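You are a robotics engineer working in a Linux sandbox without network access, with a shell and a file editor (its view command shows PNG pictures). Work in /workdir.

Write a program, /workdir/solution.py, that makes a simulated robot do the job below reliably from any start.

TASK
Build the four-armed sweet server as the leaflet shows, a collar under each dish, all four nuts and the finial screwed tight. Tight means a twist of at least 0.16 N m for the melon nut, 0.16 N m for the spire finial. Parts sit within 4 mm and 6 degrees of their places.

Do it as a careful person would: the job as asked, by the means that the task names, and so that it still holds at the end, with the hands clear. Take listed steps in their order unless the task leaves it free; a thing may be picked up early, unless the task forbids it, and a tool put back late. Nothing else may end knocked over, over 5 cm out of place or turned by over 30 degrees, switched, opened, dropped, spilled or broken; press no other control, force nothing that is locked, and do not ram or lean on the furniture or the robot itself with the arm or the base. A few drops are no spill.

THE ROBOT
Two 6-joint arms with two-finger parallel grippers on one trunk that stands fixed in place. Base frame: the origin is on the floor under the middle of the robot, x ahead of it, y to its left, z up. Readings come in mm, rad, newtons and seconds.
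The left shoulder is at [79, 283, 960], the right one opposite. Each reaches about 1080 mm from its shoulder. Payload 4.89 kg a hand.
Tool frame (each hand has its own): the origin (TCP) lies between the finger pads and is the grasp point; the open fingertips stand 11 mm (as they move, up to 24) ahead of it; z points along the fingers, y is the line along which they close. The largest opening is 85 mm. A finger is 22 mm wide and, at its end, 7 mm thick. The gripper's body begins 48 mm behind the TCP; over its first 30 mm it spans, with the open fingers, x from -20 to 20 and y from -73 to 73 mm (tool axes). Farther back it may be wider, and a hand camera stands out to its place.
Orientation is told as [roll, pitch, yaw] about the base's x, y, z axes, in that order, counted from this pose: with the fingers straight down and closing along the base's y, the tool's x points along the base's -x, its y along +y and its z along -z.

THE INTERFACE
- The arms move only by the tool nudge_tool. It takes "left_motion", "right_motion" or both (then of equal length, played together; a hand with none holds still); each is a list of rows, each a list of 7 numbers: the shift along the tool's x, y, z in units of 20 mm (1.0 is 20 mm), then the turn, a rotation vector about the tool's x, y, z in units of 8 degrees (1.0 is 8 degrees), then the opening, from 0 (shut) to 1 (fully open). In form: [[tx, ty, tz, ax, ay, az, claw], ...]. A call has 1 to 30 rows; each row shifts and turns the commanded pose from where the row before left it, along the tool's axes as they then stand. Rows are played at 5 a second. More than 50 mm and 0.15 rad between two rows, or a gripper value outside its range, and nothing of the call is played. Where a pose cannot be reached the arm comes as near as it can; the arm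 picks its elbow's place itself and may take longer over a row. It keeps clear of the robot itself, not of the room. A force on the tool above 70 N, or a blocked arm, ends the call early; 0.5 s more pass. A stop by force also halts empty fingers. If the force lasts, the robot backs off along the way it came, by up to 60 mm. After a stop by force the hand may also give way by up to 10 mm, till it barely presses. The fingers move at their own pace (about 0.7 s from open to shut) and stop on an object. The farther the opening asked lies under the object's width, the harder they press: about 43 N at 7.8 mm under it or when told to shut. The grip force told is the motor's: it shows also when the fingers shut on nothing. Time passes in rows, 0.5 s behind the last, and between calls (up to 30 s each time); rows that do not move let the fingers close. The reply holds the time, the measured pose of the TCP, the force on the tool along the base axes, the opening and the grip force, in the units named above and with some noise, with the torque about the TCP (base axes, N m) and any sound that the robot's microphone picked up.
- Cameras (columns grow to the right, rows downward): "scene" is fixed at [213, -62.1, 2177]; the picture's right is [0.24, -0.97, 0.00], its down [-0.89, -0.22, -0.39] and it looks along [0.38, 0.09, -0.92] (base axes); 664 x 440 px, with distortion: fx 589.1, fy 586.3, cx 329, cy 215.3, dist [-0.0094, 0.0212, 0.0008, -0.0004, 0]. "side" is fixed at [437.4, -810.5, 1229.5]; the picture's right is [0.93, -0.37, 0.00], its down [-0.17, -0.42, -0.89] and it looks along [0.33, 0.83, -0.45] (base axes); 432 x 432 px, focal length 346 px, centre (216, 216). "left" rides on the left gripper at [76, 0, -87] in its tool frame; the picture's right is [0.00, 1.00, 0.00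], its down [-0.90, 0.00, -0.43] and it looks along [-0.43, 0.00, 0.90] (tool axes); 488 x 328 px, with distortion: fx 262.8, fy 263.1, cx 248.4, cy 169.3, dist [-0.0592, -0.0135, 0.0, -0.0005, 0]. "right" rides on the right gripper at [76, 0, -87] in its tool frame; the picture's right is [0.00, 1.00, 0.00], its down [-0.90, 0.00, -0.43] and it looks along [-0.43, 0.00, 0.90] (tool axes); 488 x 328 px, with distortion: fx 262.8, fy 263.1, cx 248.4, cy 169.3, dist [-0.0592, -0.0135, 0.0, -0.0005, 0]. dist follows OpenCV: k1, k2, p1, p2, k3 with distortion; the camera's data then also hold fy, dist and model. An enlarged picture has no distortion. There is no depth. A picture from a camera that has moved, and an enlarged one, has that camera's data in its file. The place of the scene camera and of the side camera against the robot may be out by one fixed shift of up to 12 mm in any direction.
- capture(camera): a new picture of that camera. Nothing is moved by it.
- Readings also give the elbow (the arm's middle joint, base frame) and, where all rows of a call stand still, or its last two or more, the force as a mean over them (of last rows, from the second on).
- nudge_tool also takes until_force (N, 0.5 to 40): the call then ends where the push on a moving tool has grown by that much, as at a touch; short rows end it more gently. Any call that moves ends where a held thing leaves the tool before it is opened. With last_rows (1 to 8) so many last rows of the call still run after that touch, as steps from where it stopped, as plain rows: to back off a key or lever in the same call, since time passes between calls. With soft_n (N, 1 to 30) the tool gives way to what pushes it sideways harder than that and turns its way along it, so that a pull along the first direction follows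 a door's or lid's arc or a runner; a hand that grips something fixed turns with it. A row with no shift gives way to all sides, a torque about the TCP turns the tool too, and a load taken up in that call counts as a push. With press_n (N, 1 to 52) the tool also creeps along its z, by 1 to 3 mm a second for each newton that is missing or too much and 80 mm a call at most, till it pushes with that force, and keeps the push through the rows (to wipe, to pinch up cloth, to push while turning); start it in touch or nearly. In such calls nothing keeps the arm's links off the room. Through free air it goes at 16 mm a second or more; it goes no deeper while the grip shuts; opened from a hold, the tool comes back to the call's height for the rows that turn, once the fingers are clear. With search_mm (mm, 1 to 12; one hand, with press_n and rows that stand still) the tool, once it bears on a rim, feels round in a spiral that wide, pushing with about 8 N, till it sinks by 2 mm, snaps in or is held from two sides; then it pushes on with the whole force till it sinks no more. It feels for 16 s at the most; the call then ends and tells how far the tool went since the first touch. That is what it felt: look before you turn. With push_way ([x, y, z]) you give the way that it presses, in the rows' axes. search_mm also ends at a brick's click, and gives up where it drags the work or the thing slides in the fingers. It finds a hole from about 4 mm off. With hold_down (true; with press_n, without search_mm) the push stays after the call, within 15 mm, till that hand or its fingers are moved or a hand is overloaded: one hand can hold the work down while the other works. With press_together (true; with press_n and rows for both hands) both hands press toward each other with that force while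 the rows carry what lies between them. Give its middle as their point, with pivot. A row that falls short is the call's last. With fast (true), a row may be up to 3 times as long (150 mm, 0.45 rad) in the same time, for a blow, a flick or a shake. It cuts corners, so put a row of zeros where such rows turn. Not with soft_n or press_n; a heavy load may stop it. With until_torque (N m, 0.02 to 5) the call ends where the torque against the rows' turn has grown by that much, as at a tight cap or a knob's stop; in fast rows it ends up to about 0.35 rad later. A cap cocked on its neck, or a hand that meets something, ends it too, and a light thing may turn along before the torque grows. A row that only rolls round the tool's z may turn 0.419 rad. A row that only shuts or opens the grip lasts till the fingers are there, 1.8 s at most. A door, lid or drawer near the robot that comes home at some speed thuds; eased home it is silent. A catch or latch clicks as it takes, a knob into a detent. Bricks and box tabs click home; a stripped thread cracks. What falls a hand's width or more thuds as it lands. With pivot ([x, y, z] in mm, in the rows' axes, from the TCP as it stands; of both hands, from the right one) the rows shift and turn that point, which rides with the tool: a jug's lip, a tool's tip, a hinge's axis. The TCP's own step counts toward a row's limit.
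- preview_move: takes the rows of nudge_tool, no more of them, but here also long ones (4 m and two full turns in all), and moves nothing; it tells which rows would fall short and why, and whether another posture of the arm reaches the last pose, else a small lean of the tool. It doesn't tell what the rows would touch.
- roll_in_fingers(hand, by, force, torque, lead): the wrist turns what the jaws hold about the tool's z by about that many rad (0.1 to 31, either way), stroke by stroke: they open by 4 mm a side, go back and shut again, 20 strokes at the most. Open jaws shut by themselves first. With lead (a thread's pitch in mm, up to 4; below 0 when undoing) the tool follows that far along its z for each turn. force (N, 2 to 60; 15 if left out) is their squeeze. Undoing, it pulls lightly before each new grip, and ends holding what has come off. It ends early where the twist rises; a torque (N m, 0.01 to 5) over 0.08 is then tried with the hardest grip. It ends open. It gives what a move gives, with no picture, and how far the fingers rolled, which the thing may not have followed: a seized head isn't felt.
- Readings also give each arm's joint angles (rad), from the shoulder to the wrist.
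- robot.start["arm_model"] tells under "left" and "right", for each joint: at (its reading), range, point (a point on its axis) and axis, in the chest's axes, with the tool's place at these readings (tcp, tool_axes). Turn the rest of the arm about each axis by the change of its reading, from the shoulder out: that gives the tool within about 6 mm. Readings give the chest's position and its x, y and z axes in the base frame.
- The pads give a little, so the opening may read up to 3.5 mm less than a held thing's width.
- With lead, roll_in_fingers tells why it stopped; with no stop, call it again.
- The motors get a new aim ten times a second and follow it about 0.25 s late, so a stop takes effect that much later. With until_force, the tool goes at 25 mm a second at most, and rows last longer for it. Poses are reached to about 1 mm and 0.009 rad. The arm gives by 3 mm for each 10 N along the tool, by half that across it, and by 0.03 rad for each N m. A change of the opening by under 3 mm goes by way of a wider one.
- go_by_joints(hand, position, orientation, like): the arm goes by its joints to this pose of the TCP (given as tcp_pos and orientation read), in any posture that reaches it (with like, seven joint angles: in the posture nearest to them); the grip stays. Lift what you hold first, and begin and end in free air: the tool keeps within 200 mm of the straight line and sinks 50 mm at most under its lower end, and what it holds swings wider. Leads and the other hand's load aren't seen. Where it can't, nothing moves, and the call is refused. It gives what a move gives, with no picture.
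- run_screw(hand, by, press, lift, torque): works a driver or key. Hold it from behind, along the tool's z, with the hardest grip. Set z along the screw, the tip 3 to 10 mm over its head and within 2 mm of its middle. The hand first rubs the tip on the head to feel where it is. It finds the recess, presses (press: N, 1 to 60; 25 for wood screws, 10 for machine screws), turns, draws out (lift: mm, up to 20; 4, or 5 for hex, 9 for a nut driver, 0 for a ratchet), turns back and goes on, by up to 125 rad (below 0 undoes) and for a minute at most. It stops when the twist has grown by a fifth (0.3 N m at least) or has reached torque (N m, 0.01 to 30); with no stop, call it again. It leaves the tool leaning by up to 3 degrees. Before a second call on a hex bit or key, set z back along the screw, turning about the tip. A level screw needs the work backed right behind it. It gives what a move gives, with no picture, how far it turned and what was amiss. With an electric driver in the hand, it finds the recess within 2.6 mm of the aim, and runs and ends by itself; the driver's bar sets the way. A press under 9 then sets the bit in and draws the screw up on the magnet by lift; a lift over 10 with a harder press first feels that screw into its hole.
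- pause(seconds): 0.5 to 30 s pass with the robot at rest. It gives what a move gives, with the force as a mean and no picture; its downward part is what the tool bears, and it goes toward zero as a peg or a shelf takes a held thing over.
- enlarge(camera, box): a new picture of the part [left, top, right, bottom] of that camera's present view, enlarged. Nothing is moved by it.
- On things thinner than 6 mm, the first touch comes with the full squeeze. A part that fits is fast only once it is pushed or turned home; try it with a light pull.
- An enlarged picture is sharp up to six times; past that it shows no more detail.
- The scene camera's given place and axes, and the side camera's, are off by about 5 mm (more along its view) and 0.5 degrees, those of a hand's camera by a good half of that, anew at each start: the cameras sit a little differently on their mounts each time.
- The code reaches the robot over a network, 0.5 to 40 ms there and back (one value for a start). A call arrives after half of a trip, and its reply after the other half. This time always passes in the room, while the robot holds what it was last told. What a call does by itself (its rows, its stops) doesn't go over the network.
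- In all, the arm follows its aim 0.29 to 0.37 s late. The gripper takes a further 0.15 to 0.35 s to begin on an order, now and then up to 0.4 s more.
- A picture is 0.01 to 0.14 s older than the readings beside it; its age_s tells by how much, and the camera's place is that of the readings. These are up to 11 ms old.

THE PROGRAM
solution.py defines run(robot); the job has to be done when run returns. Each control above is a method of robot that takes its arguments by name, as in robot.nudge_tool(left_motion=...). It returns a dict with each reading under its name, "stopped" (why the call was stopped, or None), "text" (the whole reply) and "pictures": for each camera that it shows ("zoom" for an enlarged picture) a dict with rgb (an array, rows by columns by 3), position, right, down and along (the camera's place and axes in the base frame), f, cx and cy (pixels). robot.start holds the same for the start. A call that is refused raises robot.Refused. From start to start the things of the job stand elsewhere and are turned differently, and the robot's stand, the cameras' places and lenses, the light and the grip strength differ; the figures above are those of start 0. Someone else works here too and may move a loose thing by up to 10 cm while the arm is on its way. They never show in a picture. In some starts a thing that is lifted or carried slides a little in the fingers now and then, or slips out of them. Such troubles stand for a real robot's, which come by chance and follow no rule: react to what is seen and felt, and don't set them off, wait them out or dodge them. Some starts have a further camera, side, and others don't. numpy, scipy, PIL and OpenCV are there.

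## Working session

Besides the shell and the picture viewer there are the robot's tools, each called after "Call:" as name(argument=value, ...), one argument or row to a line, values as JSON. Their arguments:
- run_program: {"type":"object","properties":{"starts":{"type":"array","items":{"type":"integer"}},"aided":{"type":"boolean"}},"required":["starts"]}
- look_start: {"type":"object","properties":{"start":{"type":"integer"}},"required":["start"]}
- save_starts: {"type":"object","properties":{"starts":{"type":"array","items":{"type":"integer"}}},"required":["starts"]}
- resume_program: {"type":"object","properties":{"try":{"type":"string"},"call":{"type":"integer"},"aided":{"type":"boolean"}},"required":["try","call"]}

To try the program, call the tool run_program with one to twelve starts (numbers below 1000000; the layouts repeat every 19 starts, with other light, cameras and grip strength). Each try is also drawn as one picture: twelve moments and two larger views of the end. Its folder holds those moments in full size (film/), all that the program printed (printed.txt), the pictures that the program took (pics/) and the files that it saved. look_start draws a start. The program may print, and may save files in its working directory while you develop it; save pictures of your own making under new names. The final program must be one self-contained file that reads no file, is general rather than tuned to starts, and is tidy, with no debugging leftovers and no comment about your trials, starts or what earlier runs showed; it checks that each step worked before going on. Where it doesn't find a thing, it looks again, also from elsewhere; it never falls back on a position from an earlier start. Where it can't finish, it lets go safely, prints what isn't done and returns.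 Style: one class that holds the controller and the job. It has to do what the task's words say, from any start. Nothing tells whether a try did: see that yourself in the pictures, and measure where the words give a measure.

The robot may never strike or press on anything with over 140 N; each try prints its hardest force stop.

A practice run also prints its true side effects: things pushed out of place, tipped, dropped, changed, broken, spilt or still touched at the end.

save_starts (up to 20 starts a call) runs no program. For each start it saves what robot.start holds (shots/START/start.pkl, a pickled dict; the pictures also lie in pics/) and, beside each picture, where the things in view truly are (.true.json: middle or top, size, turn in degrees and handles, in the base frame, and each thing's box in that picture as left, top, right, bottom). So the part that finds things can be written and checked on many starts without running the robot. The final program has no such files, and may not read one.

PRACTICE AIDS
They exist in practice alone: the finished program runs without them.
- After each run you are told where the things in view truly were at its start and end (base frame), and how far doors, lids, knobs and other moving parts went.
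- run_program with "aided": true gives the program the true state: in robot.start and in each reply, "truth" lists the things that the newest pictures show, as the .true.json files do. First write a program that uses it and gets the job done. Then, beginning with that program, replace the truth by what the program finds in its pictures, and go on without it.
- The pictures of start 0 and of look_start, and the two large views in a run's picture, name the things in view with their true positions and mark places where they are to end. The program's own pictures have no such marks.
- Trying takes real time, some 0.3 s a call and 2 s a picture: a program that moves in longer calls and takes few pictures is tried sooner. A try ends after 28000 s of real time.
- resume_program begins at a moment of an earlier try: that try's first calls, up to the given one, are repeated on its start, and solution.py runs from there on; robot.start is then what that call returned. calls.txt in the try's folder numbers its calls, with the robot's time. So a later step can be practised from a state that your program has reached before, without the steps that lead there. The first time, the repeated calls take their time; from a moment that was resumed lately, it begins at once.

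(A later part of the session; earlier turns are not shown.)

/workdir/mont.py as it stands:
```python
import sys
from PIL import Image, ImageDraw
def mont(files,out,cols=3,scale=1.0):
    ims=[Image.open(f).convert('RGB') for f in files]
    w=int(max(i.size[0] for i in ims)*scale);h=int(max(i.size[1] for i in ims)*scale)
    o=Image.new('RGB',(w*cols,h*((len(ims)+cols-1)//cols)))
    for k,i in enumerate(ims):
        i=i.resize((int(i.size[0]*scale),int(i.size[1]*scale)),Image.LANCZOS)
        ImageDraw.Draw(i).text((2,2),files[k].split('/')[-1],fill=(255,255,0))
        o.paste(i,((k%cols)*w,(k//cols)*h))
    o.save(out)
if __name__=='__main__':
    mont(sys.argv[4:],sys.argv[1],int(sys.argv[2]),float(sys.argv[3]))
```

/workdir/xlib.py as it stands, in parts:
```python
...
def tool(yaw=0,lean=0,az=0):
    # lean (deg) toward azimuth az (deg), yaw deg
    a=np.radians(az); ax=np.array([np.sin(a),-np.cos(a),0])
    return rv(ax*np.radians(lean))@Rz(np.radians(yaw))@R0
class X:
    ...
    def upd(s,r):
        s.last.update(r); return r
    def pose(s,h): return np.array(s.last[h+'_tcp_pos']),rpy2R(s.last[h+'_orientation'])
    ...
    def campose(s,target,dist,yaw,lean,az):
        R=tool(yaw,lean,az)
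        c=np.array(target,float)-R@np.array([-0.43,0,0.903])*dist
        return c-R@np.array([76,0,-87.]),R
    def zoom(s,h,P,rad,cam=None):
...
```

View /workdir/pics/m.png

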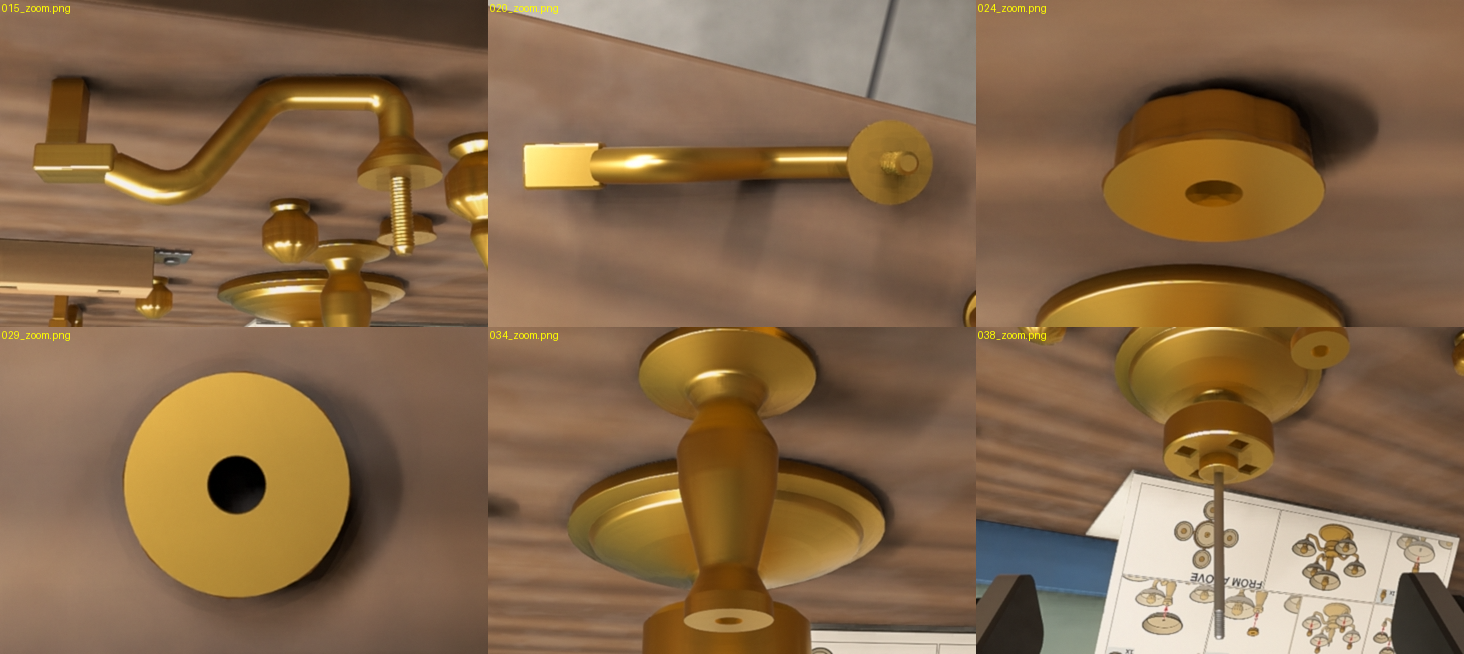

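```bash
cd /workdir; cat >> xlib.py <<'EOF'

class Y(X):
    """tracks the commanded pose"""
    def __init__(s,robot):
        X.__init__(s,robot); s.cmd={h:s.pose(h) for h in('left','right')}; s.shots=[]
    def move(s,h,p,R=None,step=40,claw=None,still=0,quiet=False,**kw):
        p=np.array(p,float)
        if R is None: R=s.cmd[h][1]
        rows=s.rows(h,p,R,step,claw=claw,frm=s.cmd[h])
        rows+=[[0,0,0,0,0,0,s.claw[h]]]*still
        while rows:
            r=s.upd(s.r.nudge_tool(**{h+'_motion':rows[:30]},**kw)); rows=rows[30:]
            if r['stopped']: break
        s.cmd[h]=(p,R)
        q,Q=s.pose(h)
        if r['stopped'] or np.linalg.norm(q-p)>8: s.cmd[h]=(q,Q)
        if not quiet: print(h,'t',r['t'],'err',np.round(q-p,1),np.round(Rot.from_matrix(Q@R.T).as_rotvec(),3),'F',r[h+'_ft_force'],'gap',r[h+'_finger_gap'],r['stopped'])
        return r
    def over(s,h,p,R,z=930,**kw):
        q=s.cmd[h][0]
        if q[2]<z: s.move(h,[q[0],q[1],z],quiet=True)
        s.move(h,[p[0],p[1],max(z,p[2])],R,quiet=True); return s.move(h,p,R,**kw)
    def snap(s,tag,h,P,rad):
        z=s.zoom(h,P,rad); s.shots.append((tag,h,z,s.pose(h)))
        return z
    def save(s):
        import pickle; pickle.dump(s.shots,open('shots.pkl','wb'))
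EOF
cat > solution.py <<'EOF'
import sys,os,time
sys.path.insert(0,'/workdir')
from xlib import *
def run(robot):
    x=Y(robot)
    h='right'
    x.move('left',[500,500,1000],tool())
    P=np.array([600,-300,900.])
    def st():
        r=x.upd(robot.pause(seconds=0.5)); q,Q=x.pose(h); p,R=x.cmd[h]
        print('     settle',np.round(q-p,1),np.round(Rot.from_matrix(Q@R.T).as_rotvec(),3))
    x.move(h,P,tool()); st(); st(); st()
    for d in ([0,0,0],[0,0,0],[.3,0,0],[.3,0,0],[.3,0,0],[0,.3,0],[0,.3,0],[0,0,-.3],[0,0,-.3],[-.3,0,0],[-.3,0,0],[0,0,-10],[0,0,-10],[0,0,-10],[100,0,0],[0,100,0],[-100,0,0],[0,0,50]):
        P=P+d; print(d,end=' '); x.move(h,P); st()
    C=[725,0,750]
    for yaw,lean,az,d in [(0,-25,0,200),(0,0,0,200),(0,25,0,200),(90,0,0,200),(170,0,0,200),(-90,0,0,200),(170,25,-10,200),(45,0,0,260),(-45,0,0,160)]:
        p,R=x.campose(C,d,yaw,lean,az)
        x.over(h,p,R,z=880,still=3); x.snap('collar',h,C,16)
    for tag,C,rad,views in [('dishL',[697,-349,750],48,[(0,45,0,230),(0,-25,0,260),(0,10,0,230)]),('dishL_edge',[697,-400,750],15,[(0,55,0,230)]),
           ('arm',[600,-111,765],42,[(14,58,14,230)]),('base',[910,14,790],50,[(0,50,0,260),(170,25,-10,300)]),('col',[793,-5,778],42,[(-40,50,-40,220)])]:
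        for yaw,lean,az,d in views:
            p,R=x.campose(C,d,yaw,lean,az)
            cz=(p+R@[76,0,-87])[2]
            if cz<800: p[2]+=800-cz
            print(tag,p)
            x.over(h,p,R,z=930,still=3); x.snap(tag,h,C,rad)
    x.save()
EOF
```

```text
(no output)
```

Call:
run_program(
  starts=[0],
)

```text
start 0: the program ran to its end; ended at 122 s after 105 calls; force stops 0; side effects: none; picture: runs/004_start0/film.png
truly, at the start (base frame, mm): sweet server base middle [910.0, 14.0, 825.0], turned -93.0 degrees; scroll arm middle [1014.0, -152.0, 764.0], turned 8.0 degrees; leaf collar middle [779.0, 239.0, 745.0], turned 106.0 degrees; small sweet dish middle [690.0, 115.0, 750.0], turned 83.0 degrees; scroll arm middle [596.0, 132.0, 764.0], turned 96.0 degrees; leaf collar middle [637.0, 388.0, 745.0], turned -149.0 degrees; small sweet dish middle [805.0, 565.0, 750.0], turned -139.0 degrees; scroll arm middle [1038.0, -339.0, 764.0], turned 29.0 degrees; leaf collar middle [768.0, 364.0, 745.0], turned 22.0 degrees; small sweet dish middle [668.0, 276.0, 750.0], turned -32.0 degrees; scroll arm middle [600.0, -111.0, 764.0], turned 104.0 degrees; leaf collar middle [857.0, 250.0, 745.0], turned -41.0 degrees; small sweet dish middle [963.0, 487.0, 750.0], turned -86.0 degrees; flanged column middle [793.0, -5.0, 777.0], turned 94.0 degrees; leaf collar middle [725.0, 0.0, 745.0], turned -163.0 degrees; large sweet dish middle [697.0, -349.0, 750.0], turned 3.0 degrees
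truly, at the end (base frame, mm): sweet server base middle [910.0, 14.0, 825.0], turned -93.0 degrees; scroll arm middle [1014.0, -152.0, 764.0], turned 8.0 degrees; leaf collar middle [779.0, 239.0, 745.0], turned 106.0 degrees; small sweet dish middle [690.0, 115.0, 750.0], turned 83.0 degrees; scroll arm middle [596.0, 132.0, 764.0], turned 96.0 degrees; leaf collar middle [637.0, 388.0, 745.0], turned -149.0 degrees; small sweet dish middle [805.0, 565.0, 750.0], turned -139.0 degrees; scroll arm middle [1038.0, -339.0, 764.0], turned 29.0 degrees; leaf collar middle [768.0, 364.0, 745.0], turned 22.0 degrees; small sweet dish middle [668.0, 276.0, 750.0], turned -32.0 degrees; scroll arm middle [600.0, -111.0, 764.0], turned 104.0 degrees; leaf collar middle [857.0, 250.0, 745.0], turned -41.0 degrees; small sweet dish middle [963.0, 487.0, 750.0], turned -86.0 degrees; flanged column middle [793.0, -5.0, 777.0], turned 94.0 degrees; leaf collar middle [725.0, 0.0, 745.0], turned -163.0 degrees; large sweet dish middle [697.0, -349.0, 750.0], turned 3.0 degrees
0.1] [ 0.002  0.002 -0.002] F [0.5, 0.4, 0.5] gap 85.2 None
     settle [ 1.2  0.6 -0.5] [ 0.002 -0.    -0.002]
[0, 100, 0] right t 35.6 err [-0.2  1.6 -2.7] [-0.002  0.    -0.002] F [0.9, -0.3, -0.5] gap 85.2 None
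     settle [-0.3  1.2 -2.7] [ 0.002 -0.    -0.002]
[-100, 0, 0] right t 37.8 err [-0.4 -0.3 -0.2] [ 0.002 -0.004 -0.001] F [-0.1, -0.3, 0.0] gap 85.2 None
     settle [-0.2 -0.2 -0.1] [ 0.002 -0.    -0.002]
[0, 0, 50] right t 39.9 err [ 0.7 -1.1  0.8] [ 0.002 -0.002 -0.002] F [0.3, 0.5, 0.7] gap 85.2 None
     settle [ 0.9 -0.9  0.5] [ 0.002 -0.    -0.002]
right t 46.4 err [-0.9 -0.4  1. ] [-0.002 -0.003  0.001] F [0.5, 0.4, 0.0] gap 85.2 None
right t 50.6 err [0.2 0.2 1. ] [-0.002 -0.003  0.002] F [-0.6, 0.6, 0.5] gap 85.2 None
right t 54.4 err [ 1.6 -1.2  0.3] [-0.     0.003  0.002] F [0.0, -0.4, -0.5] gap 85.2 None
right t 59.9 err [-0.6  0.5  1. ] [-0.004 -0.003 -0.002] F [-0.2, -0.9, -0.7] gap 85.2 None
right t 64.8 err [ 0.2 -0.8 -0.5] [ 0.002 -0.002 -0.   ] F [-0.5, -0.2, 0.0] gap 85.2 None
right t 67.9 err [ 7.3 -6.8 37. ] [-0.002 -0.008 -1.262] F [-0.2, -0.4, 1.3] gap 85.2 None
right t 71.1 err [-0.8  0.2 -0.5] [0.002 0.    0.005] F [-0.6, -0.1, 0.8] gap 85.2 None
right t 77.4 err [0.1 0.2 0. ] [-0.001 -0.001  0.007] F [-0.8, 0.3, -0.7] gap 85.2 None
right t 82.0 err [-3.   1.1 -1.8] [-0.004  0.001  0.007] F [0.1, -0.1, -0.8] gap 85.2 None
dishL [ 595.46653729 -349.          819.14797213]
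right t 87.8 err [ 1.7  0.3 -0.8] [-0.001 -0.001  0.004] F [-0.3, 0.4, 0.0] gap 85.2 None
dishL [ 727.00870794 -349.          899.06389854]
right t 92.9 err [-0.   0.  -1.4] [-0.002  0.004  0.006] F [-0.4, -0.1, 0.2] gap 85.2 None
dishL [ 653.49030389 -349.          864.87990444]
right t 97.0 err [-0.5  0.3 -1.4] [ 0.002 -0.     0.003] F [0.5, -0.3, 0.0] gap 85.2 None
dishL_edge [ 585.00163938 -400.          812.3544054 ]
right t 101.8 err [ 1.5  2.4 -1.9] [-0.001 -0.001  0.005] F [0.7, 0.2, 1.4] gap 85.2 None
arm [ 488.91464986 -138.6966885   818.34867932]
right t 106.8 err [ 0.9 -3.1 -0.6] [-0.004  0.     0.007] F [0.1, 0.3, -0.1] gap 85.2 None
base [773.78215577  14.         857.5667619 ]
right t 112.1 err [ 0.8 -1.7 -3.2] [ 0.    -0.001  0.002] F [0.1, 0.5, 0.1] gap 85.2 None
base [880.76579905  19.15477839 979.06876991]
right t 119.5 err [ 0.5  1.6 -1.3] [-0.002  0.001  0.008] F [0.3, 0.2, -0.6] gap 85.2 None
col [718.31651014  57.6668888  835.52523786]
right t 122.0 err [126.5 -28.3 131.2] [ 1.208 -0.576 -1.691] F [0.1, 0.1, -0.2] gap 85.2 None
```

```bash
cd /workdir; head -42 runs/004_start0/printed.txt | cut -c1-100; python3 mont.py pics/m.png 4 0.9 runs/004_start0/pics/*zoom.png
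```

```text
left t 1.6 err [-0.3  0.3 -0.3] [-0.003 -0.001 -0.   ] F [-0.1, -0.4, 0.4] gap 85.2 None
right t 3.6 err [ 2.  -0.3  0.4] [ 0.003 -0.    -0.002] F [0.2, 0.5, -0.2] gap 85.2 None
     settle [ 2.1 -0.1  0.6] [ 0.002 -0.    -0.002]
     settle [ 2.1 -0.1  0.6] [ 0.002 -0.    -0.002]
     settle [ 2.1 -0.1  0.6] [ 0.002 -0.    -0.002]
[0, 0, 0] right t 7.5 err [ 2.1 -0.1  0.6] [ 0.002 -0.    -0.002] F [-1.0, 0.0, -0.6] gap 85.2 None
     settle [ 2.1 -0.1  0.6] [ 0.002 -0.    -0.002]
[0, 0, 0] right t 9.3 err [ 2.1 -0.1  0.6] [ 0.002 -0.    -0.002] F [0.2, -0.4, -0.7] gap 85.2 None
     settle [ 2.1 -0.1  0.6] [ 0.002 -0.    -0.002]
[0.3, 0, 0] right t 11.1 err [ 1.7 -0.1  0.6] [ 0.002 -0.    -0.002] F [0.4, 0.3, 0.4] gap 85.2 None
     settle [ 1.8 -0.1  0.6] [ 0.002 -0.    -0.002]
[0.3, 0, 0] right t 12.9 err [ 1.4 -0.1  0.6] [ 0.002 -0.    -0.002] F [0.5, -0.3, 0.5] gap 85.2 Non
     settle [ 1.5 -0.1  0.6] [ 0.002 -0.    -0.002]
[0.3, 0, 0] right t 14.8 err [ 1.1 -0.1  0.6] [ 0.002 -0.    -0.002] F [0.2, 0.4, -0.7] gap 85.2 Non
     settle [ 1.2 -0.1  0.6] [ 0.002 -0.    -0.002]
[0, 0.3, 0] right t 16.6 err [ 1.1 -0.4  0.6] [ 0.002 -0.    -0.002] F [-0.3, -0.4, 0.2] gap 85.2 No
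     settle [ 1.2 -0.4  0.6] [ 0.002 -0.    -0.002]
[0, 0.3, 0] right t 18.4 err [ 1.2 -0.7  0.6] [ 0.002 -0.    -0.002] F [-0.2, 0.4, 0.3] gap 85.2 Non
     settle [ 1.2 -0.7  0.6] [ 0.002 -0.    -0.002]
[0, 0, -0.3] right t 20.2 err [ 1.2 -0.7  0.9] [ 0.002 -0.    -0.002] F [0.3, 0.2, 0.0] gap 85.2 Non
     settle [ 1.2 -0.7  0.9] [ 0.002 -0.    -0.002]
[0, 0, -0.3] right t 22.1 err [ 1.2 -0.7  1.2] [ 0.002 -0.    -0.002] F [0.9, 0.4, 0.6] gap 85.2 Non
     settle [ 1.2 -0.7  1.2] [ 0.002 -0.    -0.002]
[-0.3, 0, 0] right t 23.9 err [ 0.4 -0.6 -0.1] [ 0.002 -0.    -0.002] F [0.6, 0.4, -0.1] gap 85.2 No
     settle [ 0.4 -0.5 -0.1] [ 0.002 -0.    -0.002]
[-0.3, 0, 0] right t 25.7 err [ 0.7 -0.5 -0.1] [ 0.002 -0.    -0.002] F [-0.3, -0.6, -0.1] gap 85.2 
     settle [ 0.7 -0.5 -0.1] [ 0.002 -0.    -0.002]
[0, 0, -10] right t 27.5 err [ 0.9 -0.7 -0.2] [ 0.002 -0.002 -0.002] F [-0.2, 0.4, -1.1] gap 85.2 No
     settle [ 0.8 -0.7 -0.3] [ 0.002 -0.002 -0.002]
[0, 0, -10] right t 29.3 err [ 0.7 -0.8 -0.4] [ 0.002 -0.    -0.002] F [0.5, 0.6, 0.8] gap 85.2 None
     settle [ 0.8 -0.8 -0.2] [ 0.002 -0.    -0.002]
[0, 0, -10] right t 31.2 err [ 0.2  0.2 -0.6] [ 0.002 -0.002 -0.002] F [0.1, -0.8, -0.9] gap 85.2 No
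     settle [ 0.2  0.2 -0.6] [ 0.002 -0.    -0.002]
[100, 0, 0] right t 33.4 err [ 0.8  0.8 -0.1] [ 0.002  0.002 -0.002] F [0.5, 0.4, 0.5] gap 85.2 None
     settle [ 1.2  0.6 -0.5] [ 0.002 -0.    -0.002]
[0, 100, 0] right t 35.6 err [-0.2  1.6 -2.7] [-0.002  0.    -0.002] F [0.9, -0.3, -0.5] gap 85.2 No
     settle [-0.3  1.2 -2.7] [ 0.002 -0.    -0.002]
[-100, 0, 0] right t 37.8 err [-0.4 -0.3 -0.2] [ 0.002 -0.004 -0.001] F [-0.1, -0.3, 0.0] gap 85.2 N
     settle [-0.2 -0.2 -0.1] [ 0.002 -0.    -0.002]
[0, 0, 50] right t 39.9 err [ 0.7 -1.1  0.8] [ 0.002 -0.002 -0.002] F [0.3, 0.5, 0.7] gap 85.2 None
     settle [ 0.9 -0.9  0.5] [ 0.002 -0.    -0.002]
right t 46.4 err [-0.9 -0.4  1. ] [-0.002 -0.003  0.001] F [0.5, 0.4, 0.0] gap 85.2 None
```

View /workdir/pics/m.png

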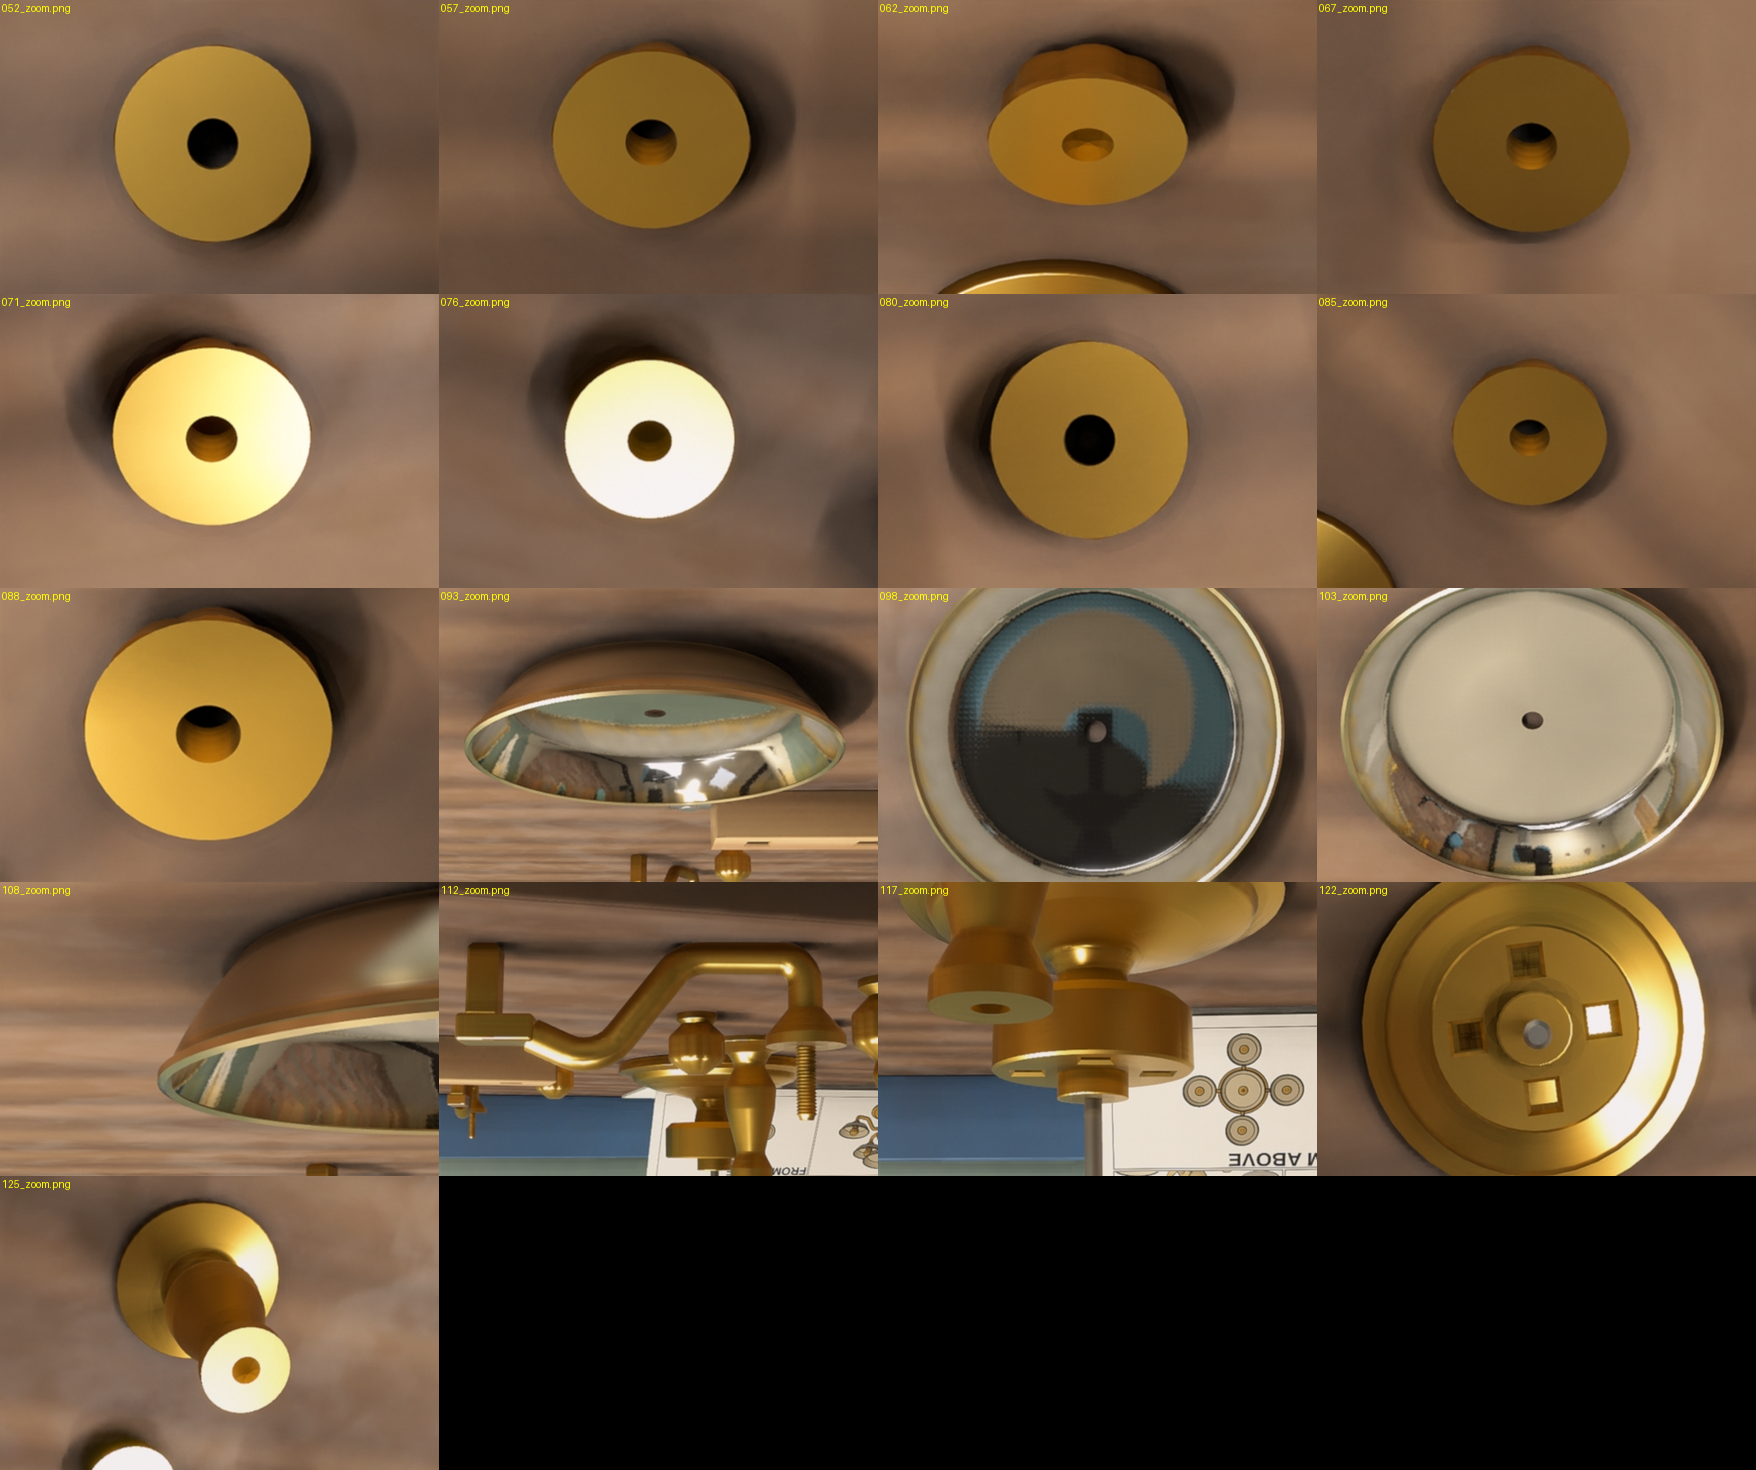

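```bash
cd /workdir; cat > solution.py <<'EOF'
import sys,os,time,pickle
sys.path.insert(0,'/workdir')
from xlib import *
def run(robot):
    x=Y(robot)
    h='right'
    log=[]
    def mv(P,R=None,tag='',**kw):
        r=x.move(h,P,R,quiet=True,still=2,**kw)
        log.append((tag,x.cmd[h],x.pose(h),r[h+'_joint angles']))
    P=np.array([700,-200,900.]);mv(P,tool(),'big')
    for ax in range(3):
        for sg in (1,-1):
            for i in range(14):
                P=P+np.eye(3)[ax]*.3*sg; mv(P,None,f'ax{ax}')
    for i in range(10): mv(P,tool(0,0.1*(i+1),0),'lean')
    for i in range(10): mv(P,tool(0.1*(i+1),1,0),'yaw')
    rng=np.random.default_rng(0)
    for i in range(25):
        mv(P+rng.uniform(-60,60,3),tool(rng.uniform(-30,30),rng.uniform(0,20),rng.uniform(0,360)),'rand')
    mv(P,tool(),'big')
    for i in range(25):
        mv(P+rng.uniform(-3,3,3),tool(),'small')
    for i in range(10):
        p=P+rng.uniform(-3,3,3)
        r=x.upd(robot.go_by_joints(hand=h,position=list(p),orientation=[0,0,0])); x.cmd[h]=(p,tool())
        log.append(('gbj',x.cmd[h],x.pose(h),r[h+'_joint angles'])); print(r['t'])
    pickle.dump((robot.start['arm_model'],log),open('log.pkl','wb'))
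EOF
cat > kin.py <<'EOF'
import numpy as np
from scipy.spatial.transform import Rotation as Rot
def rv(v): return Rot.from_rotvec(v).as_matrix()
J=[0,1,3,4,5,6]
def fk(m,q,jac=False):
    R=np.eye(3);t=np.array([0,0,960.]);ax=[];pt=[]
    for j,a in zip(J,q):
        u=np.array(m['axis'][j]);u=u/np.linalg.norm(u);p=np.array(m['point'][j])
        ax.append(R@u);pt.append(R@p+t)
        Q=rv(u*(a-m['at'][j])); t=t+R@(p-Q@p); R=R@Q
    P=R@np.array(m['tcp'])+t; T=R@Rot.from_matrix(np.array(m['tool_axes']).T).as_matrix()
    if jac: return P,T,np.array([np.r_[np.cross(a,P-p),a] for a,p in zip(ax,pt)]).T
    return P,T
def ik(m,p,R,q):
    q=np.array(q,float)
    for i in range(20):
        P,T,Jm=fk(m,q,True)
        e=np.r_[p-P,Rot.from_matrix(R@T.T).as_rotvec()]
        q+=np.linalg.solve(Jm,e)
    return q
EOF
```

```text
(no output)
```

Call:
run_program(
  starts=[0],
)

```text
start 0: the program ran to its end; ended at 215 s after 166 calls; force stops 0; side effects: none; picture: runs/005_start0/film.png
truly, at the start (base frame, mm): sweet server base middle [910.0, 14.0, 825.0], turned -93.0 degrees; scroll arm middle [1014.0, -152.0, 764.0], turned 8.0 degrees; leaf collar middle [779.0, 239.0, 745.0], turned 106.0 degrees; small sweet dish middle [690.0, 115.0, 750.0], turned 83.0 degrees; scroll arm middle [596.0, 132.0, 764.0], turned 96.0 degrees; leaf collar middle [637.0, 388.0, 745.0], turned -149.0 degrees; small sweet dish middle [805.0, 565.0, 750.0], turned -139.0 degrees; scroll arm middle [1038.0, -339.0, 764.0], turned 29.0 degrees; leaf collar middle [768.0, 364.0, 745.0], turned 22.0 degrees; small sweet dish middle [668.0, 276.0, 750.0], turned -32.0 degrees; scroll arm middle [600.0, -111.0, 764.0], turned 104.0 degrees; leaf collar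 middle [857.0, 250.0, 745.0], turned -41.0 degrees; small sweet dish middle [963.0, 487.0, 750.0], turned -86.0 degrees; flanged column middle [793.0, -5.0, 777.0], turned 94.0 degrees; leaf collar middle [725.0, 0.0, 745.0], turned -163.0 degrees; large sweet dish middle [697.0, -349.0, 750.0], turned 3.0 degrees
truly, at the end (base frame, mm): sweet server base middle [910.0, 14.0, 825.0], turned -93.0 degrees; scroll arm middle [1014.0, -152.0, 764.0], turned 8.0 degrees; leaf collar middle [779.0, 239.0, 745.0], turned 106.0 degrees; small sweet dish middle [690.0, 115.0, 750.0], turned 83.0 degrees; scroll arm middle [596.0, 132.0, 764.0], turned 96.0 degrees; leaf collar middle [637.0, 388.0, 745.0], turned -149.0 degrees; small sweet dish middle [805.0, 565.0, 750.0], turned -139.0 degrees; scroll arm middle [1038.0, -339.0, 764.0], turned 29.0 degrees; leaf collar middle [768.0, 364.0, 745.0], turned 22.0 degrees; small sweet dish middle [668.0, 276.0, 750.0], turned -32.0 degrees; scroll arm middle [600.0, -111.0, 764.0], turned 104.0 degrees; leaf collar middle [857.0, 250.0, 745.0], turned -41.0 degrees; small sweet dish middle [963.0, 487.0, 750.0], turned -86.0 degrees; flanged column middle [793.0, -5.0, 777.0], turned 94.0 degrees; leaf collar middle [725.0, 0.0, 745.0], turned -163.0 degrees; large sweet dish middle [697.0, -349.0, 750.0], turned 3.0 degrees
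207.8
208.6
209.4
210.3
211.1
211.9
212.7
213.6
214.4
215.2
```

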